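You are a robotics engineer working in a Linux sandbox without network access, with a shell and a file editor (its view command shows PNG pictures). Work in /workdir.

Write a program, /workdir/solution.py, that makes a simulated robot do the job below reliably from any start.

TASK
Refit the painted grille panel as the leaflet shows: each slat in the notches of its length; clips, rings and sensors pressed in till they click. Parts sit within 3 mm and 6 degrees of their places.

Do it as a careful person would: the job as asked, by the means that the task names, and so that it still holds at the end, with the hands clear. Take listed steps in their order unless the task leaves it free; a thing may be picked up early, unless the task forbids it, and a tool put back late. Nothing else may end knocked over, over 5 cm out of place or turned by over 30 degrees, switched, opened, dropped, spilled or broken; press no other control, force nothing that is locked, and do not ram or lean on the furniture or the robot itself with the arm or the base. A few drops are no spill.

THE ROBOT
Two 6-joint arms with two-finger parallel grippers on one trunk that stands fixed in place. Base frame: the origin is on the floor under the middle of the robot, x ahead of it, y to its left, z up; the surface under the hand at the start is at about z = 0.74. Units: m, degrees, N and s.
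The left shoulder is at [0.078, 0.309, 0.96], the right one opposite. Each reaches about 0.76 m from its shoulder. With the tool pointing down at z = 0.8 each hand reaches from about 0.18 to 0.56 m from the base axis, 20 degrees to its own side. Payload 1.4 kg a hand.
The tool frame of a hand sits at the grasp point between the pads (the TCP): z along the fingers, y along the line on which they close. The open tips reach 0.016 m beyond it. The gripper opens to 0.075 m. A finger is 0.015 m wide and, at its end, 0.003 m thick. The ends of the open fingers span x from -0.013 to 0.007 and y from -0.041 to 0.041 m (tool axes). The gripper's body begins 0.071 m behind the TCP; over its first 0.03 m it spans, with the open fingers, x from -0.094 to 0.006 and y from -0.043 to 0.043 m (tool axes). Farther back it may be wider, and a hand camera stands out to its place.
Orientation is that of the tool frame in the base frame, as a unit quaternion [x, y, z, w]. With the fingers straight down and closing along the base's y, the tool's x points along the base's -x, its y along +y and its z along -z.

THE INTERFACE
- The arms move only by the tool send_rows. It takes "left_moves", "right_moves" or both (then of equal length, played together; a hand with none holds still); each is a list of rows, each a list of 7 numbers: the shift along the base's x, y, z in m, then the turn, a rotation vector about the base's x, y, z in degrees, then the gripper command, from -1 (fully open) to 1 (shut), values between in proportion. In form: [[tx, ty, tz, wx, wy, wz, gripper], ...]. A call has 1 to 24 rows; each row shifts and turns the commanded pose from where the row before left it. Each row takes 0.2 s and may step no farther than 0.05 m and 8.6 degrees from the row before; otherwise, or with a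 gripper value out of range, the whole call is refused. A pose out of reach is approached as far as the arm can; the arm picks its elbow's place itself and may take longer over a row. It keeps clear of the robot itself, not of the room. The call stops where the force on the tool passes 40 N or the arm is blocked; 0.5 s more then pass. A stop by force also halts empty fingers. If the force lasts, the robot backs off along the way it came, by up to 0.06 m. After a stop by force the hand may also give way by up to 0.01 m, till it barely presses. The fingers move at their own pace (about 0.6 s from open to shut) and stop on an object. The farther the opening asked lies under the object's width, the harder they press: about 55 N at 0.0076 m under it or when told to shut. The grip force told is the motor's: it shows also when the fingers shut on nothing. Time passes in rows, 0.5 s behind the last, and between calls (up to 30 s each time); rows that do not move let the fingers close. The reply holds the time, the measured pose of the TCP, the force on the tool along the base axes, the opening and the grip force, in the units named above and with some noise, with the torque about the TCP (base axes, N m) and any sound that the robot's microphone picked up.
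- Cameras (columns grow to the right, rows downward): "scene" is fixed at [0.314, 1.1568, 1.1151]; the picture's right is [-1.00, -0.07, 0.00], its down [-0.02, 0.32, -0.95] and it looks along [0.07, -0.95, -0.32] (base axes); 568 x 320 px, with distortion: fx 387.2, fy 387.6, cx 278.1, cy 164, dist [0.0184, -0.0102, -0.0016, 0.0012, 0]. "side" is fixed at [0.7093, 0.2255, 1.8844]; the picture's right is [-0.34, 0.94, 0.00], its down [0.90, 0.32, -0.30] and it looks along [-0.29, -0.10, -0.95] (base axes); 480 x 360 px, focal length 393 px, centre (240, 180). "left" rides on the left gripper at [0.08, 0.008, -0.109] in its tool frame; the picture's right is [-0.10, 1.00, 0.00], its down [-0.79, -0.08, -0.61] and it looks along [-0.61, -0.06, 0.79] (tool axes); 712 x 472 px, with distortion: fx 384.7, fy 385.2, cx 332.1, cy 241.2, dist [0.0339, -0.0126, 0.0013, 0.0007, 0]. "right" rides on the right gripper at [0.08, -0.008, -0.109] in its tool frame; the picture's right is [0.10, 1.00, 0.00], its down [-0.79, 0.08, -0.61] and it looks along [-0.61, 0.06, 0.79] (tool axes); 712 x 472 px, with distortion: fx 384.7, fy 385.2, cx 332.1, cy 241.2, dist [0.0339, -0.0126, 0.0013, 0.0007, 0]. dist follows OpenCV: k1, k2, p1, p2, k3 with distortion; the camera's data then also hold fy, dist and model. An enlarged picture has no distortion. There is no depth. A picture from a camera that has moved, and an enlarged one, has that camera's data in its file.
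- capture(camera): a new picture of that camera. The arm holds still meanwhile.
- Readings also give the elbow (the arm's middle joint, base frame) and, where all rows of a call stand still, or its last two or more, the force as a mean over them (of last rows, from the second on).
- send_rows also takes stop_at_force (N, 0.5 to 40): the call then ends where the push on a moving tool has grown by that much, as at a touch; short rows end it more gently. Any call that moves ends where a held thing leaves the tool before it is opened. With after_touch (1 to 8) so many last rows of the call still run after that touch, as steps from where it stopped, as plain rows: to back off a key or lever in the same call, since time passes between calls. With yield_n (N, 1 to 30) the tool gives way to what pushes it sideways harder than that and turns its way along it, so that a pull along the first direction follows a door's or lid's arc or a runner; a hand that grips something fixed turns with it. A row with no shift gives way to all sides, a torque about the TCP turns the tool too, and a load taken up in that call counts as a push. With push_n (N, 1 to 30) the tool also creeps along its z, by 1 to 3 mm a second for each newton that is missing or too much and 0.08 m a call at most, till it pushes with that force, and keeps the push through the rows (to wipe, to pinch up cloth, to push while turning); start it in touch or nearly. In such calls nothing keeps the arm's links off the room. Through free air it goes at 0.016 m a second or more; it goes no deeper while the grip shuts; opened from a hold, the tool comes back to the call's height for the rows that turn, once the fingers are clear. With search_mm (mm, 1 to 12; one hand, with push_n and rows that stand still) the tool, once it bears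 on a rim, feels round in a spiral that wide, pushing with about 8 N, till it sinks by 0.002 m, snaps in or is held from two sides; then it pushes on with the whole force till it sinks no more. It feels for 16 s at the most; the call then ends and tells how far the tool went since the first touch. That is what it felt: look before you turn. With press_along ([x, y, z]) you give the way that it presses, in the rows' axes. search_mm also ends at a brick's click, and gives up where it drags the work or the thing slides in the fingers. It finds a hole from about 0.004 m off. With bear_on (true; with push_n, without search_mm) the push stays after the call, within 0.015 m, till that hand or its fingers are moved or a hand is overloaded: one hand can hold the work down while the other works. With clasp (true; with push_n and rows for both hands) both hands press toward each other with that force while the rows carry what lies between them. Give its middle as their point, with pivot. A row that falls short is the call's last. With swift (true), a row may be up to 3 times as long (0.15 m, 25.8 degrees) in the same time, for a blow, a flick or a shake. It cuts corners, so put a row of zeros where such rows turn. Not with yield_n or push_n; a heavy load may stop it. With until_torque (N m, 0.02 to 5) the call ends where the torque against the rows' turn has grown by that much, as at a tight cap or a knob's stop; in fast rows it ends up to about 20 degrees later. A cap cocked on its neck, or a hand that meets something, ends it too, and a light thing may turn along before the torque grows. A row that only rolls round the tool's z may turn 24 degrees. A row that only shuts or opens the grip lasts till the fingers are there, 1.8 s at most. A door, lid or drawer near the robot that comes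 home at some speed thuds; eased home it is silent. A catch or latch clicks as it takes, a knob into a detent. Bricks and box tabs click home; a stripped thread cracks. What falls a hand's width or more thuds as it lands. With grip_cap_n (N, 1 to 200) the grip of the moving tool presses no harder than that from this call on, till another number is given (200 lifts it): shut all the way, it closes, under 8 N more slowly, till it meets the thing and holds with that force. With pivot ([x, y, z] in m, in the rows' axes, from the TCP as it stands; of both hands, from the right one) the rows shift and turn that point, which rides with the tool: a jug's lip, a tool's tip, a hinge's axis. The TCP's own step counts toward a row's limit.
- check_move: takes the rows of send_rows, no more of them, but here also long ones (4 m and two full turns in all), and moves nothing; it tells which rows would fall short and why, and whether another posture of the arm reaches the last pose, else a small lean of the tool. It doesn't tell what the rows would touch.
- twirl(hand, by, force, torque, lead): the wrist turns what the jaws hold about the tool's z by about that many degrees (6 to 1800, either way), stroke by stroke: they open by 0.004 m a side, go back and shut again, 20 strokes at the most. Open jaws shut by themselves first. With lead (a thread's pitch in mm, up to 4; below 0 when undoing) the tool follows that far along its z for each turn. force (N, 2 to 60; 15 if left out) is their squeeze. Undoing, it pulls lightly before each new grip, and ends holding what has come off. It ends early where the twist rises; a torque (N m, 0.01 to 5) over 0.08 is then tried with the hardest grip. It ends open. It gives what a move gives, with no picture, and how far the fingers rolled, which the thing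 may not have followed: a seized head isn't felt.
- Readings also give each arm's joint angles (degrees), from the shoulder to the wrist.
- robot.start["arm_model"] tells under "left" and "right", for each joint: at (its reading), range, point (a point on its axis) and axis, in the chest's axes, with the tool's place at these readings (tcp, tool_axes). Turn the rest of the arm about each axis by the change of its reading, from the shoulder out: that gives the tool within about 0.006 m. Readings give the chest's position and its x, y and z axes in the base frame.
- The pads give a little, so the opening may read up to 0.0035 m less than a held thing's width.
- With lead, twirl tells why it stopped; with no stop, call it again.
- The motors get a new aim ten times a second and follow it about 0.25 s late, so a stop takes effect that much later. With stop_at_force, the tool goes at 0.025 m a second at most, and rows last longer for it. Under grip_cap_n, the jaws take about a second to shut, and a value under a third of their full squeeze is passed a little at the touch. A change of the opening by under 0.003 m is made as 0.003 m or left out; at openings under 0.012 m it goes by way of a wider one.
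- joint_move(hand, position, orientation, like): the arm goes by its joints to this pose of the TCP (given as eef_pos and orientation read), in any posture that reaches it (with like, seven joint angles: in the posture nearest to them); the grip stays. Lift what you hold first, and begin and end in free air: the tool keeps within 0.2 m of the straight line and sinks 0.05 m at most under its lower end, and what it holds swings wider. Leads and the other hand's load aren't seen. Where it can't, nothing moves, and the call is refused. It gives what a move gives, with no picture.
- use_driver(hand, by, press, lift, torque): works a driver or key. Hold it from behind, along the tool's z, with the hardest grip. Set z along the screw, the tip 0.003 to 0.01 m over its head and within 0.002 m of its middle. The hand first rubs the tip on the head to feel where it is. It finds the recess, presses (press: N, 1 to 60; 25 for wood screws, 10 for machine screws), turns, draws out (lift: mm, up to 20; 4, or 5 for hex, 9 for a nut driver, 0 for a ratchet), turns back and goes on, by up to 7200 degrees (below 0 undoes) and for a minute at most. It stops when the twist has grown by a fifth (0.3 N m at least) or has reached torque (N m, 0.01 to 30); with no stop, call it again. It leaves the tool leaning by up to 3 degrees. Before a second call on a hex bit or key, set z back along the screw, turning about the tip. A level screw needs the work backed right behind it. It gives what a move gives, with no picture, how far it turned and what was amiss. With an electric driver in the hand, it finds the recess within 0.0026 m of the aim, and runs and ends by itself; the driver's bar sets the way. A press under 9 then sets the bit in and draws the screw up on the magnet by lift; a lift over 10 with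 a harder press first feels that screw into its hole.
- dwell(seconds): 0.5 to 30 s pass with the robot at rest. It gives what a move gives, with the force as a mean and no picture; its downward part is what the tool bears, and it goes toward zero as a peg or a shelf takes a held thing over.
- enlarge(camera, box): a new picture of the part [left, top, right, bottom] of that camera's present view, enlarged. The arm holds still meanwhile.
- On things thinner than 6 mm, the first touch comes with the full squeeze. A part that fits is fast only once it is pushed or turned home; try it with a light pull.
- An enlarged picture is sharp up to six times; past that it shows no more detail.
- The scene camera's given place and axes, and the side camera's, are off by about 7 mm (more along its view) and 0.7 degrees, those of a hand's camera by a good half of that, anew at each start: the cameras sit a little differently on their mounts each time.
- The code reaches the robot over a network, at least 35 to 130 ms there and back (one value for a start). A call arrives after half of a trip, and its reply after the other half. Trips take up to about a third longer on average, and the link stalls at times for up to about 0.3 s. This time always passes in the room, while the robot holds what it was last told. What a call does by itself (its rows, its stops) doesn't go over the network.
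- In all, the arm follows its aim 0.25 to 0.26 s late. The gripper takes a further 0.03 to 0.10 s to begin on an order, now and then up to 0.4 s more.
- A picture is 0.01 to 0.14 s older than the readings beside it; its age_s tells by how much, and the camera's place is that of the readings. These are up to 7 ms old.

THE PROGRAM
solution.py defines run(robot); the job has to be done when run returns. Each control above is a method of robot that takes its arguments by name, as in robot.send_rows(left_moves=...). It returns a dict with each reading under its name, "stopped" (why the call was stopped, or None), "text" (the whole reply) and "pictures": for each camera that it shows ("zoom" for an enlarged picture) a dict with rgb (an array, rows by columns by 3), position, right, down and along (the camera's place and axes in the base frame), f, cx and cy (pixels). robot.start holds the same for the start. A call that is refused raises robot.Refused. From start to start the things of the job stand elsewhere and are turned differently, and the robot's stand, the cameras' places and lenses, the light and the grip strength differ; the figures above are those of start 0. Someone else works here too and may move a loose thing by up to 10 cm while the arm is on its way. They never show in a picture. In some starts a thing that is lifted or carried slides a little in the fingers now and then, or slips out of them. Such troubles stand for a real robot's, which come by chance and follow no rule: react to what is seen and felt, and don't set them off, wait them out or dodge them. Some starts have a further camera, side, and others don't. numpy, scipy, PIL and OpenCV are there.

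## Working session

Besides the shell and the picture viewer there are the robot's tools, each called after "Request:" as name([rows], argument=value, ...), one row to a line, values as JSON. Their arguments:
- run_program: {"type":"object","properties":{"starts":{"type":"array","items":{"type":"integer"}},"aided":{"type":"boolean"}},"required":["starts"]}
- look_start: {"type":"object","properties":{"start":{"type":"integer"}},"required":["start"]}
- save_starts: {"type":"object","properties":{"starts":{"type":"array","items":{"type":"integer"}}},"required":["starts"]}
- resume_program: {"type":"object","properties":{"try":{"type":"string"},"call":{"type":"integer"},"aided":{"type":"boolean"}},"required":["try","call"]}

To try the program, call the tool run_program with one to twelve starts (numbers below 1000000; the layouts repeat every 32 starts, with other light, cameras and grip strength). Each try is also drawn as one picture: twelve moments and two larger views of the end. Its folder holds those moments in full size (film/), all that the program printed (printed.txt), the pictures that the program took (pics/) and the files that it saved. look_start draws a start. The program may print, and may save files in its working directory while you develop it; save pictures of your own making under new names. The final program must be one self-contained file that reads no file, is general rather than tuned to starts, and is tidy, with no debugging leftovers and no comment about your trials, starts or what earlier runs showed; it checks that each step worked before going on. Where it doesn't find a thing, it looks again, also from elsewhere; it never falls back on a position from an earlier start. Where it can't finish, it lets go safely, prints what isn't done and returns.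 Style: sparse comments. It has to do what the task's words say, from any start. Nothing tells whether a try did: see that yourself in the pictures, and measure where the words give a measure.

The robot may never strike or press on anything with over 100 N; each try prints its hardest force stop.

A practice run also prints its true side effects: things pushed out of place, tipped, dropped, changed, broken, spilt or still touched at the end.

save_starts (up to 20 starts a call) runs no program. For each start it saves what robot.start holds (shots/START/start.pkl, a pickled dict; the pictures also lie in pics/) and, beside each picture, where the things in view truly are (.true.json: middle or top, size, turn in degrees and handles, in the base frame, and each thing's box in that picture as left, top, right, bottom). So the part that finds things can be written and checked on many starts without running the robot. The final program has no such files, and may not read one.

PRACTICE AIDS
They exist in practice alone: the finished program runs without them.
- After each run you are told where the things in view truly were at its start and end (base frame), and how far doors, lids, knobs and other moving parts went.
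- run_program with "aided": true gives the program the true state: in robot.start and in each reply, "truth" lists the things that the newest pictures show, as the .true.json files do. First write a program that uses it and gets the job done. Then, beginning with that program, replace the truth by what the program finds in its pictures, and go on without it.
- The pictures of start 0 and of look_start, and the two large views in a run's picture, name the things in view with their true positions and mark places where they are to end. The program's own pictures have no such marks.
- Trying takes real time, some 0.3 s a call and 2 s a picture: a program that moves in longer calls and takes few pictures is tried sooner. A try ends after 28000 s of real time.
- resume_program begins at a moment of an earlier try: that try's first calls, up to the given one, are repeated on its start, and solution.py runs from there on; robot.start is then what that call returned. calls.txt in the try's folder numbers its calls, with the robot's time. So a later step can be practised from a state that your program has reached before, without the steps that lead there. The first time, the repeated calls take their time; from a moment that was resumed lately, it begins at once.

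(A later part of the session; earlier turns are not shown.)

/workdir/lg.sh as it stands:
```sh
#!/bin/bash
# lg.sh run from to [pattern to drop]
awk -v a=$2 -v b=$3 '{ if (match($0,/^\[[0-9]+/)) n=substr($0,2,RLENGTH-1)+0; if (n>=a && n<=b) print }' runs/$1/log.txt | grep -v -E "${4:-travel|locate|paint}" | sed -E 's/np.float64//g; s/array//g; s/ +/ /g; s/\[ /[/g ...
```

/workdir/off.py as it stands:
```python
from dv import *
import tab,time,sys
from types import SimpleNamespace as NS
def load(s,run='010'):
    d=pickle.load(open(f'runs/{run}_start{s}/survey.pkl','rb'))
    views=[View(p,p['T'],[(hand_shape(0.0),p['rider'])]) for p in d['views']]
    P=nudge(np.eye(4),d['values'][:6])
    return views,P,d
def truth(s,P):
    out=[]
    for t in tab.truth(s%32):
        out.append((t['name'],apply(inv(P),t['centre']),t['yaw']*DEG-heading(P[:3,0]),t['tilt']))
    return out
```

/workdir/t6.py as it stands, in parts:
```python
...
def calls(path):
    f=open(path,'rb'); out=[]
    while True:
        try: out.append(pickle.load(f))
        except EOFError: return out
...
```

View /workdir/start0/pics/000_side.png

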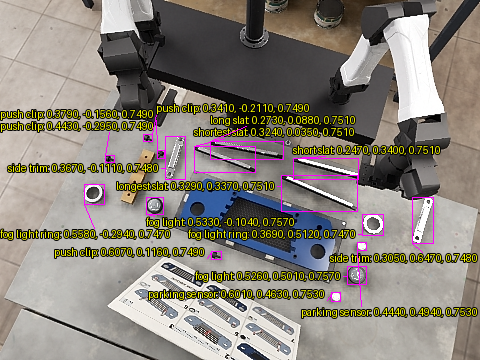

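```bash
cd /workdir && grep -n -E "take |HEIGHT|GONE|put back|Trouble|cpu|pushed" runs/013_start2/log.txt | cut -c1-170 | sed -E 's/np.float64//g' | head -90; cat runs/013_start2/printed.txt | tail -20
```

```text
59:[54 105s] take left short slat cost 0.2 tilt (0, 0, 78) miss [-38.1 -36.4 -96.5  10.  -20.4 100.5]
63:[56 109s] take left short slat cost 0.3 tilt (0, -1, 78) miss [ 3.6 -0.2 -2.2 -0.3 -0.2  0.2]
81:[70 130s] HEIGHT short slat -0.1
90:[76 138s] take left longest slat cost 1.4 tilt (0, 0, 93) miss [   0.3  -64.5 -100.9    8.2   -6.3   77. ]
94:[78 142s] take left longest slat cost 1.6 tilt (0, -1, 93) miss [ 1.8  0.5 -0.3  0.  -0.5  0.7]
116:[93 163s] HEIGHT longest slat 2.2
125:[99 170s] take left shortest slat cost 1.4 tilt (0, 0, -88) miss [ -4.2  35.3 -99.6  -7.2  -8.5 -99.2]
129:[101 174s] take left shortest slat cost 1.6 tilt (0, 1, -88) miss [ 1.9 -3.3 -1.3  0.2 -0.8 -0.5]
146:[116 200s] HEIGHT shortest slat -0.8
155:[122 207s] take left long slat cost 0.4 tilt (0, 0, -85) miss [ -6.3  47.7 -98.7  -6.4  -9.3 -99.8]
159:[124 212s] take left long slat cost 0.7 tilt (0, 1, -86) miss [ 0.2 -1.6 -1.9  0.3 -0.3 -1.2]
176:[141 239s] HEIGHT long slat -0.8
182:[145 244s] take left side trim cost 2.0 tilt (30, 0, 94) miss [ -98.5  328.9 -102.8   26.6  -18.3   77. ]
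186:[147 248s] take left side trim cost 2.1 tilt (30, 0, 95) miss [ 0.6  1.6 -3.4  0.8 -0.3  0.2]
204:[160 269s] HEIGHT side trim 0.5
210:[164 276s] take right side trim cost 3.3 tilt (54, 0, 21) miss [ 352.4  221.1 -187.3  -16.   -51.1   70.2]
215:[167 283s] take right side trim cost 3.4 tilt (54, 0, 21) miss [ 0.2 -0.1 -2.9 -0.1 -0.2  0. ]
232:[183 306s] HEIGHT side trim -0.2
238:[187 311s] take right push clip cost 5.3 tilt (46, 0, -15) miss [ 256.9 -208.2  -82.8    1.6  -16.8  -38.5]
242:[189 315s] take right push clip cost 6.2 tilt (46, 0, -15) miss [-2.1  1.1 -4.1 -0.2  0.6  0.2]
259:[202 344s] HEIGHT push clip 2.7
267:[211 361s]   pushed [-1.9 -0.8 -1.4 -0.6  0.5  0.1] False
275:[213 362s] take right push clip cost 5.3 tilt (2, -16, 110) miss [ 176.3  523.4 -189.1  -21.1   -6.8  162.1]
280:[217 373s] take right push clip cost 6.1 tilt (-2, -16, 109) miss [ 1.6  0.9 -0.8 -3.5 -1.7 -0.1]
295:[231 388s] take left push clip cost 2.3 tilt (-36, 0, 90) miss [  92.8 -366.2 -187.8  -42.4   13.6   33.3]
300:[235 399s] take left push clip cost 3.0 tilt (-34, 0, 90) miss [ 1.9 -0.1  1.1  2.2  0.4  0.4]
317:[249 417s] HEIGHT push clip 0.7
324:[256 425s]   pushed [-1.8  0.1 -1.4  0.1  0.3 -0.1] False
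332:[258 426s] take left push clip cost 0.2 tilt (3, 0, -1) miss [ -50.4 -235.3  -14.9   -0.    -3.4   -1. ]
336:[260 430s] take left push clip cost 1.0 tilt (0, 0, -2) miss [ 0.6  0.1 -1.7  0.3  4.1 -0.7]
351:[272 445s] take left push clip cost 2.2 tilt (-36, 0, 90) miss [  0.6  10.2   6.1 -35.6  -0.4   0. ]
355:[274 448s] take left push clip cost 2.9 tilt (-34, 0, 90) miss [-2.8 -1.1  1.4  2.2  0.1  0.4]
372:[286 475s] HEIGHT push clip 0.7
379:[294 486s]   pushed [ 0.3 -0.4 -2.  -1.4 -0.4  0.2] False
387:[296 487s] take right push clip cost 1.3 tilt (39, 0, 43) miss [ 404.7  528.2 -185.7   -4.2  -38.8   94.3]
392:[300 498s] take right push clip cost 6.5 tilt (44, 8, 35) miss [ 3.2 -4.7 -2.2  9.8  1.3 -0.2]
407:[312 513s] take left push clip cost 2.2 tilt (-36, 0, 90) miss [ 110.1 -290.  -187.7  -43.    13.7   33. ]
412:[316 524s] GONE a push clip isn't where it was [-180.  -60.  -20.]
420:[320 529s] take left push clip cost 2.4 tilt (-34, 0, 90) miss [   8.1   12.3 -149.8  -21.    15.3   68.2]
424:[322 535s] GONE a push clip isn't where it was [-184.  -61.  -20.]
432:[326 543s] take left push clip cost 2.4 tilt (-36, 0, 90) miss [  -3.     5.9 -147.9   -6.7   36.8  153.6]
436:[329 552s] GONE a push clip isn't where it was [-184.  -61.  -20.]
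444:[333 560s] take left push clip cost 2.4 tilt (-36, 0, 90) miss [  -2.8    6.  -149.3   -7.2   36.2  153.9]
448:[336 570s] GONE a push clip isn't where it was [-184.  -61.  -20.]
456:[340 578s] take left push clip cost 2.4 tilt (-36, 0, 90) miss [  -3.6    7.2 -149.    -7.5   37.3  154. ]
460:[343 587s] GONE a push clip isn't where it was [-184.  -61.  -20.]
468:[347 595s] take left push clip cost 2.2 tilt (-35, 0, 90) miss [  -2.9    3.3 -147.8   -7.    34.9  153.6]
472:[350 604s] GONE a push clip isn't where it was [-184.  -61.  -21.]
480:[354 612s] take left push clip cost 2.4 tilt (-36, 0, 90) miss [  -5.4    5.2 -147.    -6.9   36.3  153.7]
484:[357 622s] GONE a push clip isn't where it was [-184.  -61.  -20.]
492:[361 630s] take left push clip cost 2.2 tilt (-35, 0, 90) miss [  -3.7    5.4 -147.2   -7.2   34.8  154.1]
496:[364 639s] GONE a push clip isn't where it was [-184.  -61.  -21.]
504:[368 647s] take left push clip cost 2.4 tilt (-36, 0, 89) miss [  -3.1    4.8 -147.4   -7.5   36.   153.5]
508:[371 656s] GONE a push clip isn't where it was [-184.  -61.  -20.]
516:[375 664s] take left push clip cost 2.4 tilt (-36, 0, 89) miss [  -3.7    3.9 -146.4   -7.2   36.7  153. ]
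520:[378 673s] GONE a push clip isn't where it was [-184.  -61.  -20.]
528:[382 681s] take left fog light cost 0.6 tilt (24, 0, 9) miss [ 271.2  322.8 -133.7  -17.6  -31.3   74.3]
532:[384 688s] take left fog light cost 2.6 tilt (22, 0, 18) miss [ 4.9 -3.1  0.4 -0.9  1.7  9.5]
549:[397 707s] HEIGHT fog light 1.0
554:[400 709s] take left fog light cost 0.6 tilt (24, 0, 1) miss [ 115.2 -123.9  -11.6    1.    -4.1  -18.7]
558:[402 711s] take left fog light cost 0.9 tilt (25, 0, 0) miss [ 2.1 -1.  -2.9  0.2 -0.7 -1.6]
575:[413 740s] HEIGHT fog light -1.0
580:[416 742s] take left fog light ring cost 0.4 tilt (0, 0, -70) miss [ -7.  506.5 -16.2  14.2  20.8 -69.3]
584:[418 747s] take left fog light ring cost 0.5 tilt (1, 0, -70) miss [-1.8 -1.2 -3.5 -0.4 -0.1 -0. ]
601:[433 778s] HEIGHT fog light ring 0.1
608:[442 792s]   pushed [ 0.4 -0.7 -3.  -0.7 -0.4 -0.1] False
614:[444 793s] take right fog light ring cost 2.0 tilt (51, 0, 28) miss [ 473.3  501.5 -187.9  -12.6  -50.2   77.5]
619:[448 803s] take right fog light ring cost 3.0 tilt (48, 0, 28) miss [ 0.8 -1.  -3.8 -1.2  2.6  0.1]
636:[461 833s] HEIGHT fog light ring -1.6
644:[472 852s]   pushed [-0.3  1.4 -3.1  0.8 -0.7 -0.1] False
650:[474 853s] take left parking sensor cost 0.4 tilt (-15, 0, 150) miss [-49.8 596.7  -8.8   2.8 -16.8 -79.7]
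654:[477 864s] GONE a parking sensor isn't where it was [-26. 413. -17.]
662:[481 871s] take left parking sensor cost 0.4 tilt (18, 0, 20) miss [157.3 -14.1 -63.9  -3.4  21.8  22. ]
666:[483 874s] take left parking sensor cost 0.5 tilt (18, 0, 19) miss [ 0.7 -2.  -2.7  0.3  0.4 -0.3]
683:[496 892s] HEIGHT parking sensor 0.7
690:[503 899s]   pushed [-2.4  0.  -2.5 -0.   0.6 -0.1] False
696:[505 900s] take left parking sensor cost 1.2 tilt (39, 0, 40) miss [ 96.7 301.5  -3.8  13.7 -37.7  38.9]
700:[507 904s] take left parking sensor cost 1.3 tilt (40, 0, 40) miss [ 0.6  0.3 -1.   0.3  0.3  0.2]
717:[518 921s] HEIGHT parking sensor 2.0
724:[526 930s]   pushed [-0.8 -0.3 -2.2 -0.2  0.4 -0.1] False
730:[529 936s] cpu 96.27714578
```

```bash
cd /workdir && W=190 ./lg.sh 013_start2 215 330 | head -130
```

```text
[217 373s] spot push clip 0.66 (0.9, 0.73, 70) moved [1.2 0.5 0.2] True
[217 373s] take right push clip cost 6.1 tilt (-2, -16, 109) miss [1.6 0.9 -0.8 -3.5 -1.7 -0.1]
[222 378s] at part [-0.3 1.1 0.4 -0.0 -0.1 -0.2]
[223 379s] gripped 17.4
[225 380s] hold [(0.93, 38, ([-0.4, -0.0 , -1.9, 0.0 , -1.1, -0.1])), (0.91, 38, ([-0.3, -0.0 , -2.2, 0.0 , -1.2, -0.2]))] width 17.4
[225 380s] truth-est [-6.5 8.6 -1.] z 0.773 tilt 90 est 90.9 yaw 
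[225 380s] put 0.0 (-1, -16, 90)
[225 380s] present miss [-95.8 70.2 -4.7 0.8 -0.0 -19.9]
[227 383s] hold [(0.91, 38, ([0.1, -0.0 , -0.2, 0.0 , -0.1, -0.1])), (0.91, 38, ([0.3, 0.0 , -0.4, 0.0 , -0.2, -0.2]))] width 17.4
[227 383s] truth-est [-6.7 6.3 -2.] z 0.771 tilt 89 est 89.9 yaw 
[227 383s] present miss [0.8 -0.5 -3.7 -0.3 0.2 0.2]
[229 385s] laid down [0.8 0.6 2.1 -0.3 0.1 0.1] [-1.6 -2.3 3.7]
[231 388s] costs [[2.3, 2.3, 2.3], [inf, inf, inf], [inf, inf, inf]] 0 0 0
[231 388s] take left push clip cost 2.3 tilt (-36, 0, 90) miss [92.8 -366.2 -187.8 -42.4 13.6 33.3]
[235 399s] spot push clip 0.37 (0.87, 0.43, 71) moved [0.3 0.9 1.6] False
[235 399s] take left push clip cost 3.0 tilt (-34, 0, 90) miss [1.9 -0.1 1.1 2.2 0.4 0.4]
[239 403s] at part [-0.3 -0.2 0.6 -0.2 -0.2 -0.]
[240 404s] gripped 17.4
[242 405s] hold [(0.91, 53, ([0.2, -0.0 , -0.3, -0.2, -1.4, 0.3])), (0.91, 55, ([0.2, -0.1, -0.4, -0.3, -1.5, 0.4]))] width 17.4
[242 405s] truth-est [-6.7 6.5 -0.2] z 0.773 tilt 90 est 89.5 yaw 
[242 405s] put 0.0 (56, 0, 1)
[242 405s] present miss [133.9 217.8 29.0 68.8 -68.7 -69.4]
[244 411s] hold [(0.84, 54, ([-0.0 , 0.0 , 0.1, 0.1, -0.3, -0.1])), (0.86, 54, ([0.2, 0.1, -0.2, 0.2, -0.4, -0.3]))] width 17.4
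[244 411s] truth-est [-10.1 9.0 0.9] z 0.796 tilt 1 est 0.4 yaw 
[244 411s] present miss [1.4 1.0 -1.1 0.3 0.0 0.]
[248 414s] over [0.4 -0.2 16.1 -0.0 -0.1 -0.]
[249 417s] press 8 {'search_mm': 4} ['the left tool went since the first touch: [-0.0001, 0.0002, -0.0022]', 'heard: snap', 'stops so far: 1, the hardest at 43 N', 'stopped in row 4 (left ha
[249 417s] pressed [1.4 -1.0 0.7 -0.0 -3.0 -0.5] False
[249 417s] truth-est [-12.7 11.1 1.8] z 0.776 tilt 0 est 2.8 yaw 
[249 417s] HEIGHT push clip 0.7
[251 420s] push left 0.0 (0, 0, 0)
[253 422s] SITS push clip 0.96 32 1.0 0.88 off 1.5 [0.2 -0.3 1.3 -0.5 -0.8 0.] True
[253 422s] truth-est [-10.6 9.0 3.2] z 0.776 tilt 0 est 0.2 yaw 
[256 425s] press 27 {} ['stops so far: 1, the hardest at 43 N'] [2.1 0.4 24.7]
[256 425s] pushed [-1.8 0.1 -1.4 0.1 0.3 -0.1] False
[256 425s] truth-est [-10.6 9.0 3.2] z 0.776 tilt 0 est 0.2 yaw 
[258 426s] SITS push clip 0.93 31 1.0 0.69 off 1.4 [0.1 -0.0 1.4 0.1 -0.4 -0.] True
[258 426s] truth-est [-10.6 8.9 3.3] z 0.776 tilt 0 est 0.2 yaw 
[258 426s] costs [[inf, inf], [inf, inf]] 0 0 0
[258 426s] staging left 168 3.2 2.0 [-220.0 88.]
[258 426s] staging right 168 3.5 2.0 [-180.0 -72.]
[258 426s] take left push clip cost 0.2 tilt (3, 0, -1) miss [-50.4 -235.3 -14.9 -0.0 -3.4 -1.]
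[260 430s] spot push clip 0.68 (0.68, 1.0, 70) moved [-1.1 0.4 0.] True
[260 430s] take left push clip cost 1.0 tilt (0, 0, -2) miss [0.6 0.1 -1.7 0.3 4.1 -0.7]
[263 434s] at part [0.0 -0.1 0.2 0.1 -0.0 -0.]
[264 435s] gripped 17.6
[266 436s] hold [(0.87, 40, ([0.4, -0.0 , -1.1, -0.0 , 0.4, 0.])), (0.9, 39, ([0.6, -0.0 , -1.3, 0.0 , 0.5, -0.1]))] width 17.6
[266 436s] truth-est [-4.9 7.9 -0.5] z 0.773 tilt 90 est 91.0 yaw 
[266 436s] put 0.0 (0, 0, 90)
[266 436s] present miss [-114.2 246.4 -5.2 0.7 -0.6 91.8]
[268 440s] hold [(0.91, 40, ([0.1, 0.0 , -0.2, 0.0 , 0.1, 0.])), (0.93, 39, ([0.3, 0.1, -0.4, 0.0 , 0.2, -0.1]))] width 17.6
[268 440s] truth-est [-10.7 5.9 0.5] z 0.771 tilt 90 est 90.3 yaw 
[268 440s] present miss [-1.0 0.5 -2.5 0.1 -0.0 0.5]
[270 443s] laid down [-0.7 -0.7 0.7 -0.2 0.4 0.1] [-2.0 1.7 10.2]
[272 445s] costs [[2.2, 2.2], [inf, inf]] 0 0 0
[272 445s] take left push clip cost 2.2 tilt (-36, 0, 90) miss [0.6 10.2 6.1 -35.6 -0.4 0.]
[274 448s] spot push clip 0.82 (0.92, 0.88, 68) moved [-3.4 -0.9 2.3] False
[274 448s] take left push clip cost 2.9 tilt (-34, 0, 90) miss [-2.8 -1.1 1.4 2.2 0.1 0.4]
[276 451s] at part [0.7 0.0 -0.6 -0.3 -0.1 0.1]
[277 452s] gripped 17.4
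[279 453s] hold [(0.88, 56, ([0.8, -0.0 , -0.6, 0.2, -1.4, -0.3])), (0.96, 49, ([0.9, -0.0 , -0.4, 0.2, 0.4, -0.2]))] width 17.4
[279 453s] truth-est [-10.8 6.4 0.8] z 0.772 tilt 90 est 89.6 yaw 
[279 453s] put 0.2 (56, 0, 0)
[279 453s] present miss [270.6 8.3 29.3 69.3 -68.6 -69.9]
[281 458s] hold [(0.86, 55, ([-0.1, -0.0 , 0.3, -0.0 , -0.1, 0.])), (0.86, 55, ([-0.3, -0.0 , 0.6, -0.0 , -0.1, 0.]))] width 17.4
[281 458s] truth-est [-9.4 12.3 2.4] z 0.8 tilt 1 est 0.5 yaw 
[281 458s] present miss [0.9 1.5 -4.5 0.3 -0.0 -0.]
[285 461s] over [-0.2 0.4 15.8 -0.1 -0.0 -0.2]
[286 475s] press 8 {'search_mm': 4} ['the left tool went since the first touch: [-0.0013, 0.0019, -0.0024]', 'heard: snap', 'stops so far: 1, the hardest at 43 N', 'stopped in row 4 (left ha
[286 475s] pressed [-1.4 2.4 0.7 -0.6 -8.0 -1.9] False
[286 475s] truth-est [-12.2 11.0 1.6] z 0.776 tilt 1 est 7.9 yaw 
[286 475s] HEIGHT push clip 0.7
[288 477s] push left 0.0 (0, 0, 110)
[290 482s] SITS push clip 0.94 38 1.0 0.84 off 0.6 [-0.3 0.5 -0.0 0.2 0.4 -0.] True
[290 482s] truth-est [-11.1 12.9 4.] z 0.776 tilt 0 est 0.2 yaw 
[294 486s] press 27 {} ['stops so far: 1, the hardest at 43 N'] [-0.7 3.2 20.1]
[294 486s] pushed [0.3 -0.4 -2.0 -1.4 -0.4 0.2] False
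[294 486s] truth-est [-11.1 12.9 4.] z 0.776 tilt 0 est 0.2 yaw 
[296 487s] SITS push clip 0.8 39 1.0 0.73 off 0.8 [-0.2 0.2 0.4 1.6 0.3 -0.] True
[296 487s] truth-est [-11.2 12.9 4.] z 0.776 tilt 0 est 0.2 yaw 
[296 487s] costs [[inf]] 0 0 0
[296 487s] staging left 168 10.1 2.0 [-220.0 88.]
[296 487s] staging right 168 4.3 2.0 [-180.0 -72.]
[296 487s] take right push clip cost 1.3 tilt (39, 0, 43) miss [404.7 528.2 -185.7 -4.2 -38.8 94.3]
[300 498s] spot push clip 0.85 (0.85, 1.0, 53) moved [-1.1 -0.7 -0.3] True
[300 498s] take right push clip cost 6.5 tilt (44, 8, 35) miss [3.2 -4.7 -2.2 9.8 1.3 -0.2]
[303 502s] at part [-0.7 -0.1 -0.2 -0.1 -0.1 -0.1]
[304 503s] gripped 17.4
[306 504s] hold [(0.9, 21, ([-0.7, -0.0 , -0.5, 0.1, 1.4, 0.1])), (0.95, 23, ([1.5, -0.4, -4.0 , -0.3, 7.6, -0.3]))] width 17.4
[306 504s] truth-est [-3.7 14.1 1.4] z 0.772 tilt 90 est 92.9 yaw 
[306 504s] put 0.0 (46, 8, 82)
[306 504s] present miss [-290.9 148.2 -3.3 2.6 -1.0 47.]
[308 508s] hold [(0.89, 21, ([0.1, 0.0 , -0.2, 0.0 , -0.0 , 0.])), (0.9, 24, ([-0.3, 0.0 , 0.4, 0.0 , -1.4, 0.]))] width 17.4
[308 508s] truth-est [-7.1 6.8 1.6] z 0.772 tilt 88 est 90.3 yaw 
[308 508s] present miss [0.2 -1.1 -2.5 0.1 0.2 0.]
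[310 511s] laid down [-0.1 -0.3 -0.2 0.4 0.2 -0.] [-0.2 -0.1 0.7]
[312 513s] costs [[2.2]] 0 0 0
[312 513s] take left push clip cost 2.2 tilt (-36, 0, 90) miss [110.1 -290.0 -187.7 -43.0 13.7 33.]
[316 524s] spot push clip 0.09 (0.67, 0.14, 68) moved [-4.2 0.7 0.2] True
[316 524s] GONE a push clip isn't where it was [-180.0 -60.0 -20.]
[316 524s] truth-est [-11.2 7.0 2.2] z 0.75 tilt 90 est 90.1 yaw 
[320 529s] stock [('push clip', 0.87, -184, -61), ('fog light', 0.9, 94, 275), ('fog light', 0.82, 138, 60), ('fog light', 0.72, 191, -229), ('fog light', 0.67, 3, 326), ('parking s', 0.94, 
[320 529s] costs [[2.4]] 0 0 0
[320 529s] take left push clip cost 2.4 tilt (-34, 0, 90) miss [8.1 12.3 -149.8 -21.0 15.3 68.2]
[322 535s] spot push clip 0.04 (0.76, 0.05, 65) moved [-0.4 0.9 0.1] True
[322 535s] GONE a push clip isn't where it was [-184.0 -61.0 -20.]
[322 535s] truth-est [-7.4 8.1 2.] z 0.75 tilt 90 est 91.4 yaw 
[326 543s] stock [('push clip', 0.89, -184, -61), ('fog light', 0.9, 94, 275), ('fog light', 0.82, 138, 60), ('fog light', 0.72, 191, -229), ('fog light', 0.67, 3, 326), ('parking s', 0.94, 
[326 543s] costs [[2.4]] 0 0 0
[326 543s] take left push clip cost 2.4 tilt (-36, 0, 90) miss [-3.0 5.9 -147.9 -6.7 36.8 153.6]
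[329 552s] spot push clip 0.07 (0.64, 0.11, 70) moved [-0.5 1.6 0.2] True
[329 552s] GONE a push clip isn't where it was [-184.0 -61.0 -20.]
[329 552s] truth-est [-7.5 7.9 1.7] z 0.75 tilt 90 est 93.4 yaw 
```

```bash
cd /workdir && for s in 0 1; do echo == $s; awk '/push clip/{f=1} f' runs/013_start$s/log.txt | grep -v -E "travel|locate|paint|stock" | sed -E 's/np.float64//g; s/array//g; s/ +/ /g' | awk '/take .* push clip/{g=1} g' | cut -c1-170 | head -48; done
```

```text
== 0
[212 376s] take right push clip cost 2.2 tilt (-35, 0, -98) miss [ 149.6 255. -183.1 38.3 10.3 -38.3]
[215 383s] spot push clip 0.0 moved [0. 0. 0.] False
[215 383s] GONE a push clip isn't where it was [-143. -415. -21.]
[215 383s] truth-est [36.7 60.1 0.2] z 0.749 tilt 90 est 88.5 yaw 
[219 391s] costs [[15.7, inf, 13.8, inf], [4.4, 15.5, 3.6, 3.6], [2.7, inf, 2.4, 2.4], [5.9, 5.9, 4.8, 10.0]] 2 0 1
[219 391s] take right push clip cost 2.7 tilt (-33, 0, -83) miss [ 99.5 -69.1 -145.6 12.4 3.1 -12.2]
[221 396s] spot push clip 0.92 (0.92, 1.0, 68) moved [-0.2 -0.5 -2.5] False
[221 396s] take right push clip cost 3.0 tilt (-31, 0, -84) miss [-0.9 -0.5 -4.5 -1.2 -0.6 -0.9]
[224 399s] at part [-0.3 -0.3 -0.1 -0. 0.1 0.1]
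[225 400s] gripped 17.3
[227 401s] hold [(0.99, 46, ([-0.8, -0. , -0.1, -0.4, -0.8, 0.6])), (0.99, 46, ([-0.8, -0. , 0. , -0.4, -0.9, 0.7]))] width 17.3
[227 401s] truth-est [ 3.5 -0.5 1. ] z 0.772 tilt 90 est 90.1 yaw 
[227 401s] put 0.4 (59, -1, 31)
[227 401s] present miss [-21.3 598.4 26.8 -48. -92. 87.3]
[230 408s] hold [(0.88, 45, ([-0. , -0. , 0.1, -0.1, 0. , 0.1])), (0.9, 46, ([-0.2, -0.1, 0.3, -0.2, 0. , 0.4]))] width 17.3
[230 408s] truth-est [0.7 1.9 2.5] z 0.79 tilt 0 est 0.5 yaw 
[230 408s] present miss [ 4.9 1.4 4.9 0. -0.1 -0.7]
[232 409s] hold [(0.87, 46, ([ 0.1, -0.1, -0.1, -0. , 0.1, 0.1])), (0.87, 46, ([ 0.2, -0.1, -0.4, -0.1, -0. , 0.2]))] width 17.3
[232 409s] truth-est [0.4 2.3 2.9] z 0.797 tilt 0 est 0.6 yaw 
[232 409s] present miss [ 1.7 -0.1 -1.9 -0.1 -0.2 -0.8]
[235 412s] over [-0.1 -0.3 15.6 -0.1 -0. -0. ]
[236 422s] press 8 {'search_mm': 4} ['the right tool went since the first touch: [-0.0035, -0.0029, -0.0089]', 'stopped in row 4 (right hand): it sank and bears again, or
[236 422s] pressed [-5.3 1.3 4.9 9.5 -6.6 -2.7] False
[236 422s] truth-est [ 3.1 -1.4 4.4] z 0.783 tilt 10 est 11.2 yaw 
[236 422s] HEIGHT push clip 4.9
[238 424s] push left 0.0 (0, 0, 0)
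[242 436s] SITS push clip 0.9 35 1.0 0.96 off 2.4 [ 0. -0.1 2.4 0.1 0.1 -0. ] True
[242 436s] truth-est [-2.2 1.7 5.8] z 0.777 tilt 0 est 0.4 yaw 
[246 440s] press 27 {} ['heard: snap'] [ 2.2 0.1 24.2]
[246 440s] pushed [-0.9 0.3 -1.7 0.2 0.4 -0. ] False
[246 440s] truth-est [-2.2 1.7 4.8] z 0.776 tilt 0 est 0.4 yaw 
[248 441s] SITS push clip 0.89 31 1.0 0.71 off 1.5 [ 0. -0.1 1.4 -0.2 -0.4 0. ] True
[248 441s] truth-est [-2.2 1.6 4.7] z 0.776 tilt 0 est 0.4 yaw 
[248 441s] costs [[inf, 13.8, inf], [15.5, 3.7, 3.7], [5.9, 4.8, 9.9]] 1 2 1
[248 441s] take right push clip cost 3.7 tilt (-35, 0, -97) miss [ 145.7 352.5 -185.5 38.4 10.7 -36.9]
[251 449s] spot push clip 0.91 (0.91, 1.0, 72) moved [6.6 2.3 1.8] False
[251 449s] take right push clip cost 13.6 tilt (-29, 16, -87) miss [ -3.1 2.6 -0.1 -6.2 -15.3 0.4]
[253 452s] spot push clip 0.94 (0.94, 1.0, 68) moved [-0.6 1.8 2.3] False
[253 452s] take right push clip cost 10.4 tilt (-29, 16, -86) miss [-0.9 1.5 0.2 0. -0.1 0.2]
[256 455s] at part [ 0.1 0. 0. -0.1 0.1 0.2]
[257 456s] gripped 17.0
[259 457s] hold [(0.93, 44, ([-0.7, -0.4, -1.6, 0.5, -0.9, -0.8])), (0.93, 45, ([-0.3, -0.4, -2.2, 0.6, -1.2, -0.9]))] width 17.0
[259 457s] truth-est [-1.1 -1.7 0.7] z 0.774 tilt 89 est 88.9 yaw 
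[259 457s] put 0.2 (59, 1, -15)
[259 457s] present miss [185.5 201.9 21.4 -82.5 -43.2 50.9]
[261 462s] hold [(0.85, 44, ([-0.2, 0.3, 0. , -0.1, -0.3, 0. ])), (0.83, 44, ([-0.2, 0.3, -0. , -0. , -0.7, -0.1]))] width 16.5
[261 462s] truth-est [-1.2 1.4 2.6] z 0.8 tilt 5 est 1.1 yaw 
[261 462s] present miss [-2.2 0.5 -5.1 -1.2 0.4 -0.4]
== 1
[264 513s] take right push clip cost 2.8 tilt (-29, 0, 32) miss [ 171.2 244.2 -188.4 7.1 38.9 80.7]
[267 521s] spot push clip 0.84 (0.84, 1.0, 68) moved [-1.9 -2. 2. ] False
[267 521s] take right push clip cost 3.6 tilt (-31, 0, 33) miss [ 0.4 -1.7 1.3 -1.6 2.1 0.7]
[270 524s] at part [ 0. -0.2 -0.8 0.1 -0.4 0.1]
[271 525s] gripped 17.4
[273 526s] hold [(0.99, 48, ([-0.1, -0.1, -0.7, -0. , -0.4, 0. ])), (0.98, 48, ([ 0.1, -0.2, -0.9, -0. , -0.5, 0. ]))] width 17.4
[273 526s] truth-est [-6. -5.3 2.7] z 0.771 tilt 90 est 91.4 yaw 
[273 526s] put 0.0 (59, 0, 0)
[273 526s] present miss [103.7 255.2 28.2 26. -88.3 -26. ]
[275 531s] hold [(0.86, 48, ([-0.1, 0. , 0.2, -0. , -0.2, 0.1])), (0.9, 47, ([-0.4, -0. , 0.6, -0.1, -0.1, 0.1]))] width 17.4
[275 531s] truth-est [ 0.6 -9.4 5.1] z 0.799 tilt 1 est 0.8 yaw 
[275 531s] present miss [ 1.1 1.4 -3.7 0.7 0.1 -0.6]
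[277 533s] over [-0.5 0.2 16. 0.3 0.1 -0.3]
[278 542s] press 8 {'search_mm': 4} ['the right tool went since the first touch: [-0.0013, 0.0, -0.0026]', 'heard: snap', 'stopped in row 4 (right hand): it sank and bear
[278 542s] pressed [-2.8 1.5 -0.1 1.7 -6.6 -4.7] False
[278 542s] truth-est [ 1. -10.7 5.6] z 0.776 tilt 2 est 6.2 yaw 
[278 542s] HEIGHT push clip -0.1
[280 545s] push right 0.2 (-5, 0, -70)
[282 549s] SITS push clip 0.93 39 1.0 0.75 off 1.9 [ 0.2 -0.3 1.6 -1.6 -0.5 -0. ] True
[282 549s] truth-est [-1.2 -9.8 6.9] z 0.776 tilt 0 est 0.6 yaw 
[286 553s] press 27 {} [] [ 1.8 -3.8 19.2]
[286 553s] pushed [ 0. 0.5 -2.2 0.8 -0. -0.1] False
[286 553s] truth-est [-1.2 -9.8 6.9] z 0.776 tilt 0 est 0.6 yaw 
[288 554s] SITS push clip 0.95 38 1.0 0.47 off 1.2 [-0.3 0. 0.3 -2.1 -0.4 0. ] False
[288 554s] truth-est [-1.2 -9.8 6.9] z 0.776 tilt 0 est 0.6 yaw 
[288 554s] costs [[inf, inf, inf], [inf, inf, inf]] 0 0 0
[288 554s] staging left 168 inf 2.0 [-194. -271.]
[288 554s] staging right 168 3.4 2.0 [-194. -271.]
[288 554s] take right push clip cost 0.4 tilt (19, 0, 33) miss [ 86.1 -368.7 -15.3 -8.4 -25.7 101.2]
[290 560s] spot push clip 0.88 (0.88, 1.0, 65) moved [-0. 1.9 -0.1] True
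[290 560s] take right push clip cost 0.9 tilt (17, 0, 32) miss [-0.7 2.4 -0.5 -1.7 1.6 -1.1]
[292 563s] at part [-0.2 0.6 -0.3 -0. -0.2 -0.3]
[293 564s] gripped 17.6
[295 565s] hold [(0.79, 29, ([-0.1, 0.1, 0.6, 0. , -0.4, 0.1])), (0.79, 29, ([-0.2, 0.1, 0.8, 0. , -0.5, 0.1]))] width 17.6
[295 565s] truth-est [-10.1 -12.8 8.3] z 0.773 tilt 90 est 90.8 yaw 
[295 565s] put 0.0 (18, 0, 120)
[295 565s] present miss [-230.4 201.5 -2.3 0.3 -0. 88.8]
[297 570s] hold [(0.75, 29, ([-0.1, -0. , 0.1, -0. , -0.2, -0. ])), (0.79, 29, ([-0.1, 0. , 0.2, 0. , -0.2, 0.1]))] width 17.6
[297 570s] truth-est [-3.4 -5.7 4.7] z 0.773 tilt 90 est 89.7 yaw 
[297 570s] present miss [-1.6 -2.3 -3.1 0. 0. 0.1]
[299 572s] laid down [-0.5 -0.3 -0.7 -0.1 0.1 0.4] [-1.3 -1.2 0.7]
[301 574s] costs [[2.2, 5.9, 2.2], [inf, inf, inf]] 0 0 1
[301 574s] take right push clip cost 2.2 tilt (-36, 0, 120) miss [ -7.6 12.6 6.3 -45.8 -27.2 -0.3]
[303 578s] spot push clip 0.82 (0.82, 1.0, 70) moved [ 0.2 -1. 2.7] False
[303 578s] take right push clip cost 2.4 tilt (-36, 0, 120) miss [-1.2 -2.8 1.5 -0.4 -0.5 0.2]
[306 582s] at part [-0.2 -0. 0.1 -0.2 0.3 0.2]
[307 582s] gripped 17.4
[309 584s] hold [(0.93, 54, ([ 1.1, -0.1, -0. , -0.2, 0.9, 0.3])), (0.89, 54, ([ 1.4, -0.2, -0.5, -0.2, 1. , 0.3]))] width 17.4
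```

```bash
cd /workdir && cat t6.py | head -30; cat t5.py; python3 - <<'E'
import pickle
f=open('runs/013_start2/calls.pkl','rb')
cs=[]
while True:
    try: cs.append(pickle.load(f))
    except EOFError: break
print(cs[249][2].keys()); print(cs[249][2]['text'][-900:])
print(cs[253][2]['truth'] if isinstance(cs[253][2]['truth'],list) and 0 else str(cs[253][2]['truth'])[:900])
E
ls -la --time-style=full-iso runs/013_start2/state*.pkl | awk '{print $7,$9}' | sort | sed -n '1p;5p;10p;$p'; ls -la --time-style=full-iso runs/013_start2/solution.py
```

```text
from core import *
import pickle,sys
def calls(path):
    f=open(path,'rb'); out=[]
    while True:
        try: out.append(pickle.load(f))
        except EOFError: return out
if __name__=='__main__':
  np.set_printoptions(suppress=True,linewidth=200,precision=2)
  for s in (0,1):
    C=calls(f'runs/010_start{s}/calls.pkl'); st=C[0][2]
    chest=frame(st["chest axes"],st["chest position"])
    side='left'; ch=Chain(st['arm_model'][side],chest)
    if s==0: print(ch.limits/DEG, ch.links, ch.wrist)
    rd=lambda r: pose(Rotation.from_quat(r[side+'_orientation']).as_matrix(),r[side+'_eef_pos'])
    cmd=rd(st)
    for name,k,r in C[1:]:
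        if name=='send_rows' and side+'_moves' in k:
            qs=[ch.angles(cmd)[0]]
            for row in k[side+'_moves']:
                cmd=nudge(cmd,np.r_[row[:3],np.array(row[3:6])*DEG]); qs.append(ch.angles(cmd)[0])
            q=ch.angles(rd(r))[0]
            print(len(qs)-1,'lag',(qs[-1]-q)/DEG,'last',((qs[-1]-qs[max(-3,-len(qs))])/DEG).round(0),'mm',gap(rd(r),cmd)[:3]/MM)
from off import *
def align(parts,tr):
    A=[];B=[]
    for p in parts:
        k=min(range(16),key=lambda k:norm(tr[k][1]-p.middle))
        if p.score>0.6 and norm(tr[k][1]-p.middle)<0.025 and p.kind not in SLATS: A.append(tr[k][1][:2]);B.append(p.middle[:2])
    A=np.array(A);B=np.array(B); a=A-A.mean(0); b=B-B.mean(0)
    ang=np.arctan2((a[:,0]*b[:,1]-a[:,1]*b[:,0]).sum(),(a*b).sum())
    return shift(*B.mean(0))@spin(ang)@shift(*-A.mean(0))
if __name__=='__main__':
  for s in map(int,sys.argv[1:]):
    views,P,d=load(s); t=time.time()
    g=[v.table_grey() for v in views]; grey=np.median([x for x in g if x])
    for v,x in zip(views,g): v.grey=x or grey
    L=find_leaflet(views[5]); fx=[(PANEL,np.eye(4)),(STAND,inv(P)),(LEAFLET,L)]
    c=apply(inv(P),[(0.15,-.53,0),(0.15,.8,0),(.8,-.53,0),(.8,.8,0)])[:,:2]
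    E=Evidence(views,c.min(0),c.max(0),TABLE,fx); t1=time.time()-t
    B=E.blocks(); parts=find_parts(views,E,FAMILIES,fx+B); tr=truth(s,P)
    M=align(parts,tr); tr=[(a,apply(M,b),c,d) for a,b,c,d in tr]
    print('start',s,'blocks',len(B),'t',round(t1,1),round(time.time()-t,1),'align',(M[:2,3]/MM).round(),round(heading(M[:3,0])/DEG,1))
    used=set()
    for p in parts:
        k=min(range(16),key=lambda k:norm(tr[k][1]-p.middle)); e=(p.middle-tr[k][1])/MM
        ok=norm(e)<8 and tr[k][0]==p.kind.name
        if ok: used.add(k)
        if (not ok and p.score>0.45) or ok and (p.score<0.62 or norm(e)>4): print('  ','ok ' if ok else 'BAD',p.kind.name,round(p.score,2),p.dev,round(p.sight,2),'rough',round(p.rough,2),'view',p.view,(p.middle/MM).round(),e.round(1) if norm(e)<30 else '',tr[k][0] if norm(e)<30 and not ok else '')
    print('   missed',[(tr[k][0],(tr[k][1]/MM).round()) for k in range(16) if k not in used])
    im=np.dstack([E.maps[2,8],E.maps[2,:8].max(0),E.maps[2,11]//2+E.maps[4,10]//2])[66:-66,66:-66].copy()
    cv2.imwrite(f'tmp/ev{s}.png',im[::-1,::-1])
dict_keys(['stopped', 'text', 'time', 'left_eef_pos', 'left_orientation', 'left_contact_force', 'left_mean force', 'left_torque', 'left_gripper_width', 'left_grip_force', 'left_joint angles', 'left_elbow', 'right_eef_pos', 'right_orientation', 'right_contact_force', 'right_mean force', 'right_torque', 'right_gripper_width', 'right_grip_force', 'right_joint angles', 'right_elbow', "left joints allow a turn about the tool's z of", 'the left tool went since the first touch', 'chest position', 'chest axes', 'heard', 'stops so far', 'stopped in row 4 (left hand)', 'truth', 'pictures'])
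ngles: [-10.4, 25.2, 0.0, 155.8, -56.2, 81.1, -5.4]
left_elbow: [0.1899, 0.324, 1.1993]
right_eef_pos: [0.1897, -0.487, 0.9794]
right_orientation: [0.459, 0.887, -0.02, 0.04]
right_contact_force: [0.1, -0.1, -0.1]
right_mean force: [0.25, -0.41, -0.18]
right_torque: [0.0, -0.01, 0.0]
right_gripper_width: 0.0253
right_grip_force: 0.0
right_joint angles: [-55.2, -4.9, 0.0, 108.7, 71.1, 89.9, -0.5]
right_elbow: [0.0591, -0.2979, 1.2231]
left joints allow a turn about the tool's z of: [110.0, -130.0]
the left tool went since the first touch: [-0.0001, 0.0002, -0.0022]
chest position: [-0.0003, -0.0001, 0.9602]
chest axes: [[1.0, 0.0, 0.0003], [0.0, 1.0, 0.0001], [-0.0003, -0.0001, 1.0]]
heard: snap
stops so far: 1, the hardest at 43 N
stopped in row 4 (left hand): the force on the tool passed its limit at 43 N (the readings are from after the stop); the commanded pose is now the measured one
[{'name': 'shortest slat', 'centre': [0.442, 0.249, 0.771], 'size': [0.2, 0.01, 0.022], 'yaw': 90.0, 'tilt': 0, 'foot_top_z': [0.76, 0.782]}, {'name': 'short slat', 'centre': [0.468, 0.249, 0.771], 'size': [0.214, 0.01, 0.022], 'yaw': -90.0, 'tilt': 0, 'foot_top_z': [0.76, 0.782]}, {'name': 'long slat', 'centre': [0.494, 0.249, 0.771], 'size': [0.226, 0.01, 0.022], 'yaw': 90.0, 'tilt': 0, 'foot_top_z': [0.76, 0.782]}, {'name': 'longest slat', 'centre': [0.52, 0.25, 0.771], 'size': [0.24, 0.01, 0.022], 'yaw': -90.0, 'tilt': 0, 'foot_top_z': [0.76, 0.782]}, {'name': 'side trim', 'centre': [0.481, 0.36, 0.778], 'size': [0.022, 0.142, 0.016], 'yaw': -76.0, 'tilt': 0, 'foot_top_z': [0.77, 0.786]}, {'name': 'fog light', 'centre': [0.574, 0.525, 0.757], 'size': [0.048, 0.048, 0.034], 'yaw': 93.0, 'tilt': 0, 'foot_top_z': [0.74, 0.774]}, {'name': 'side trim', 'centre': [0.481, 0.14, 0.778], 'siz
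14:24:55.505143047 runs/013_start2/state51.pkl
14:28:12.762266609 runs/013_start2/state145.pkl
14:33:35.243163755 runs/013_start2/state258.pkl
14:49:51.012716159 runs/013_start2/state528.pkl
-rw-r--r-- 1 agent agent 102131 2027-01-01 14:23:21.493417067 +0000 runs/013_start2/solution.py
```

```bash
cd /workdir; for s in 0 1 2 3 4 5 6 7; do stat -c '%y %n' runs/010_start$s/solution.py runs/010_start$s/survey.pkl | cut -c12-19,36-; done; free -m; /usr/bin/time -v python3 t5.py 0 2>&1 | grep -E "start|Maximum res|Elapsed|BAD|missed|ok"; for s in 0 1 2 3; do grep -n -B3 -A6 "slipped" runs/013_start$s/log.txt | grep -v -E "locate|stock" | sed -E 's/np.float64//g; s/array//g; s/ +/ /g' | cut -c1-170; done
```

```text
12:52:37 runs/010_start0/solution.py
12:54:07 runs/010_start0/survey.pkl
12:52:36 runs/010_start1/solution.py
12:54:11 runs/010_start1/survey.pkl
12:52:36 runs/010_start2/solution.py
12:54:04 runs/010_start2/survey.pkl
12:52:08 runs/010_start3/solution.py
12:53:57 runs/010_start3/survey.pkl
12:52:37 runs/010_start4/solution.py
12:54:26 runs/010_start4/survey.pkl
12:52:08 runs/010_start5/solution.py
12:53:58 runs/010_start5/survey.pkl
12:52:08 runs/010_start6/solution.py
12:53:38 runs/010_start6/survey.pkl
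12:52:08 runs/010_start7/solution.py
12:53:46 runs/010_start7/survey.pkl
               total        used        free      shared  buff/cache   available
Mem:            3984         287        3787          13          67        3697
Swap:              0           0           0
66-[62 121s] truth-est [-3.6 0.5 0.4] z 0.776 tilt 0 est 0.8 yaw -1.0
67-[62 121s] put 0.0 (0, 0, -90)
68-[62 121s] present miss [227.6 110.2 13.3 -2.6 -0.8 -7.7]
69:[63 124s] GONE a long slat slipped out of the fingers [-81. -83. 32.]
70-[63 124s] truth-est [-53.4 -16.4 -50.5] z 0.751 tilt 0 est 1.5 yaw -2.4
71-[65 130s] travel left [-81. -50. 163.] miss [-0.1 1.1 0.4] [-0.2 0. 0.6] None
73-[67 134s] travel left [-116. -73. 162.] miss [ 0.4 0.5 -1.3] [ 0.2 -0.6 -0.6] None
129-[110 193s] truth-est [ 1.9 -8.6 0.6] z 0.775 tilt 0 est 0.8 yaw -1.0
130-[110 193s] put 1.3 (18, 0, -90)
131-[110 193s] present miss [177.5 -99.9 14. -2.8 -0.2 9.4]
132:[111 196s] GONE a longest slat slipped out of the fingers [40. -2. 23.]
133-[111 196s] truth-est [ -0.6 -12.6 -20.2] z 0.771 tilt 0 est 2.1 yaw -1.4
134-[112 198s] travel left [ 33. 153. 89.] miss [-1. 0.4 1.7] [-0.3 -0.4 0.1] None
136-[114 201s] travel left [-115. -3. 89.] miss [0.4 0.4 0.1] [-0.5 0.1 0.4] None
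```

```bash
cd /workdir && cp -r src src_013 && for s in 0 1 2 3; do grep -E "HEIGHT (.*slat|side)" runs/013_start$s/log.txt | awk '{printf "%s ", $NF}'; echo; done; python3 - <<'E'
import re,glob,pickle
from t6 import calls
for s in range(4):
    out=[]
    for l in open(f'runs/013_start{s}/log.txt'):
        if '] hold [' in l:
            n=int(l[1:l.index(' ')]); m=re.findall(r'\((\d\.\d+), (\d+),',l)
            name=pickle.load(open(f'runs/013_start{s}/hold{n}.pkl','rb'))[1]
            if float(m[0][0])<0.55: out.append(f"{n}:{name.split()[-1]} {m[0][0]}/{m[0][1]} {m[1][0]}/{m[1][1]}")
    print(s,'; '.join(out))
    C=calls(f'runs/013_start{s}/calls.pkl')
    print([(i,c[0],c[2]['heard']) for i,c in enumerate(C) if 'heard' in c[2]])
    print({c[2]['stopped'] for c in C[1:] if c[2].get('stopped')}, [list(c[2].keys()) for c in C if c[0]=='capture'][0])
E
```

```text
1.5 1.5 -0.2 2.8 -0.3 -0.6 
1.8 -1.7 2.4 -0.7 -1.6 
-0.1 2.2 -0.8 -0.8 0.5 -0.2 
-2.8 -1.0 -0.4 -0.5 -1.3 -0.1 
0 179:trim 0.36/64 0.74/59
[(246, 'send_rows', 'snap'), (275, 'send_rows', 'snap')]
{'stopped in row 7 (left hand): the held thing left the tool; the commanded pose is now the measured one', 'stopped in row 4 (right hand): it sank and bears again, or is held from two sides; the commanded pose is now the measured one'} ['stopped', 'text', 'taken', 'truth', 'pictures']
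1 371:clip 0.3/49 0.48/43; 377:clip 0.2/52 0.44/47
[(278, 'send_rows', 'snap'), (323, 'send_rows', 'snap')]
{'stopped in row 4 (right hand): it sank and bears again, or is held from two sides; the commanded pose is now the measured one', 'stopped in row 4 (left hand): it sank and bears again, or is held from two sides; the commanded pose is now the measured one', 'stopped in row 11 (left hand): the held thing left the tool; the commanded pose is now the measured one'} ['stopped', 'text', 'taken', 'truth', 'pictures']
2 85:slat 0.42/45 0.66/35; 87:slat 0.49/32 0.65/31; 153:trim 0.35/69 0.84/61; 411:light 0.51/101 0.5/101
[(202, 'send_rows', 'snap'), (249, 'send_rows', 'snap'), (286, 'send_rows', 'snap'), (442, 'send_rows', 'snap'), (461, 'send_rows', 'snap'), (496, 'send_rows', 'snap'), (526, 'send_rows', 'snap')]
{'stopped in row 4 (left hand): the force on the tool passed its limit at 43 N (the readings are from after the stop); the commanded pose is now the measured one', 'stopped in row 4 (left hand): it sank and bears again, or is held from two sides; the commanded pose is now the measured one', 'stopped in row 4 (right hand): it sank and bears again, or is held from two sides; the commanded pose is now the measured one'} ['stopped', 'text', 'taken', 'truth', 'pictures']
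3 66:slat 0.4/24 0.81/22; 192:trim 0.34/56 0.84/54; 241:clip 0.1/56 0.16/50; 243:clip 0.23/56 0.5/50; 245:clip 0.16/52 0.31/49; 253:clip 0.22/53 0.27/52; 261:clip 0.23/52 0.31/45; 425:light 0.48/91 0.48/91; 444:ring 0.25/156 0.73/146
[(227, 'send_rows', 'snap'), (326, 'send_rows', 'thud, thud'), (352, 'send_rows', 'snap'), (393, 'send_rows', 'snap'), (461, 'send_rows', 'snap'), (493, 'send_rows', 'snap'), (523, 'send_rows', 'snap'), (541, 'send_rows', 'snap')]
{'stopped in row 4 (left hand): it sank and bears again, or is held from two sides; the commanded pose is now the measured one', 'stopped in row 4 (right hand): it sank and bears again, or is held from two sides; the commanded pose is now the measured one'} ['stopped', 'text', 'taken', 'truth', 'pictures']
```

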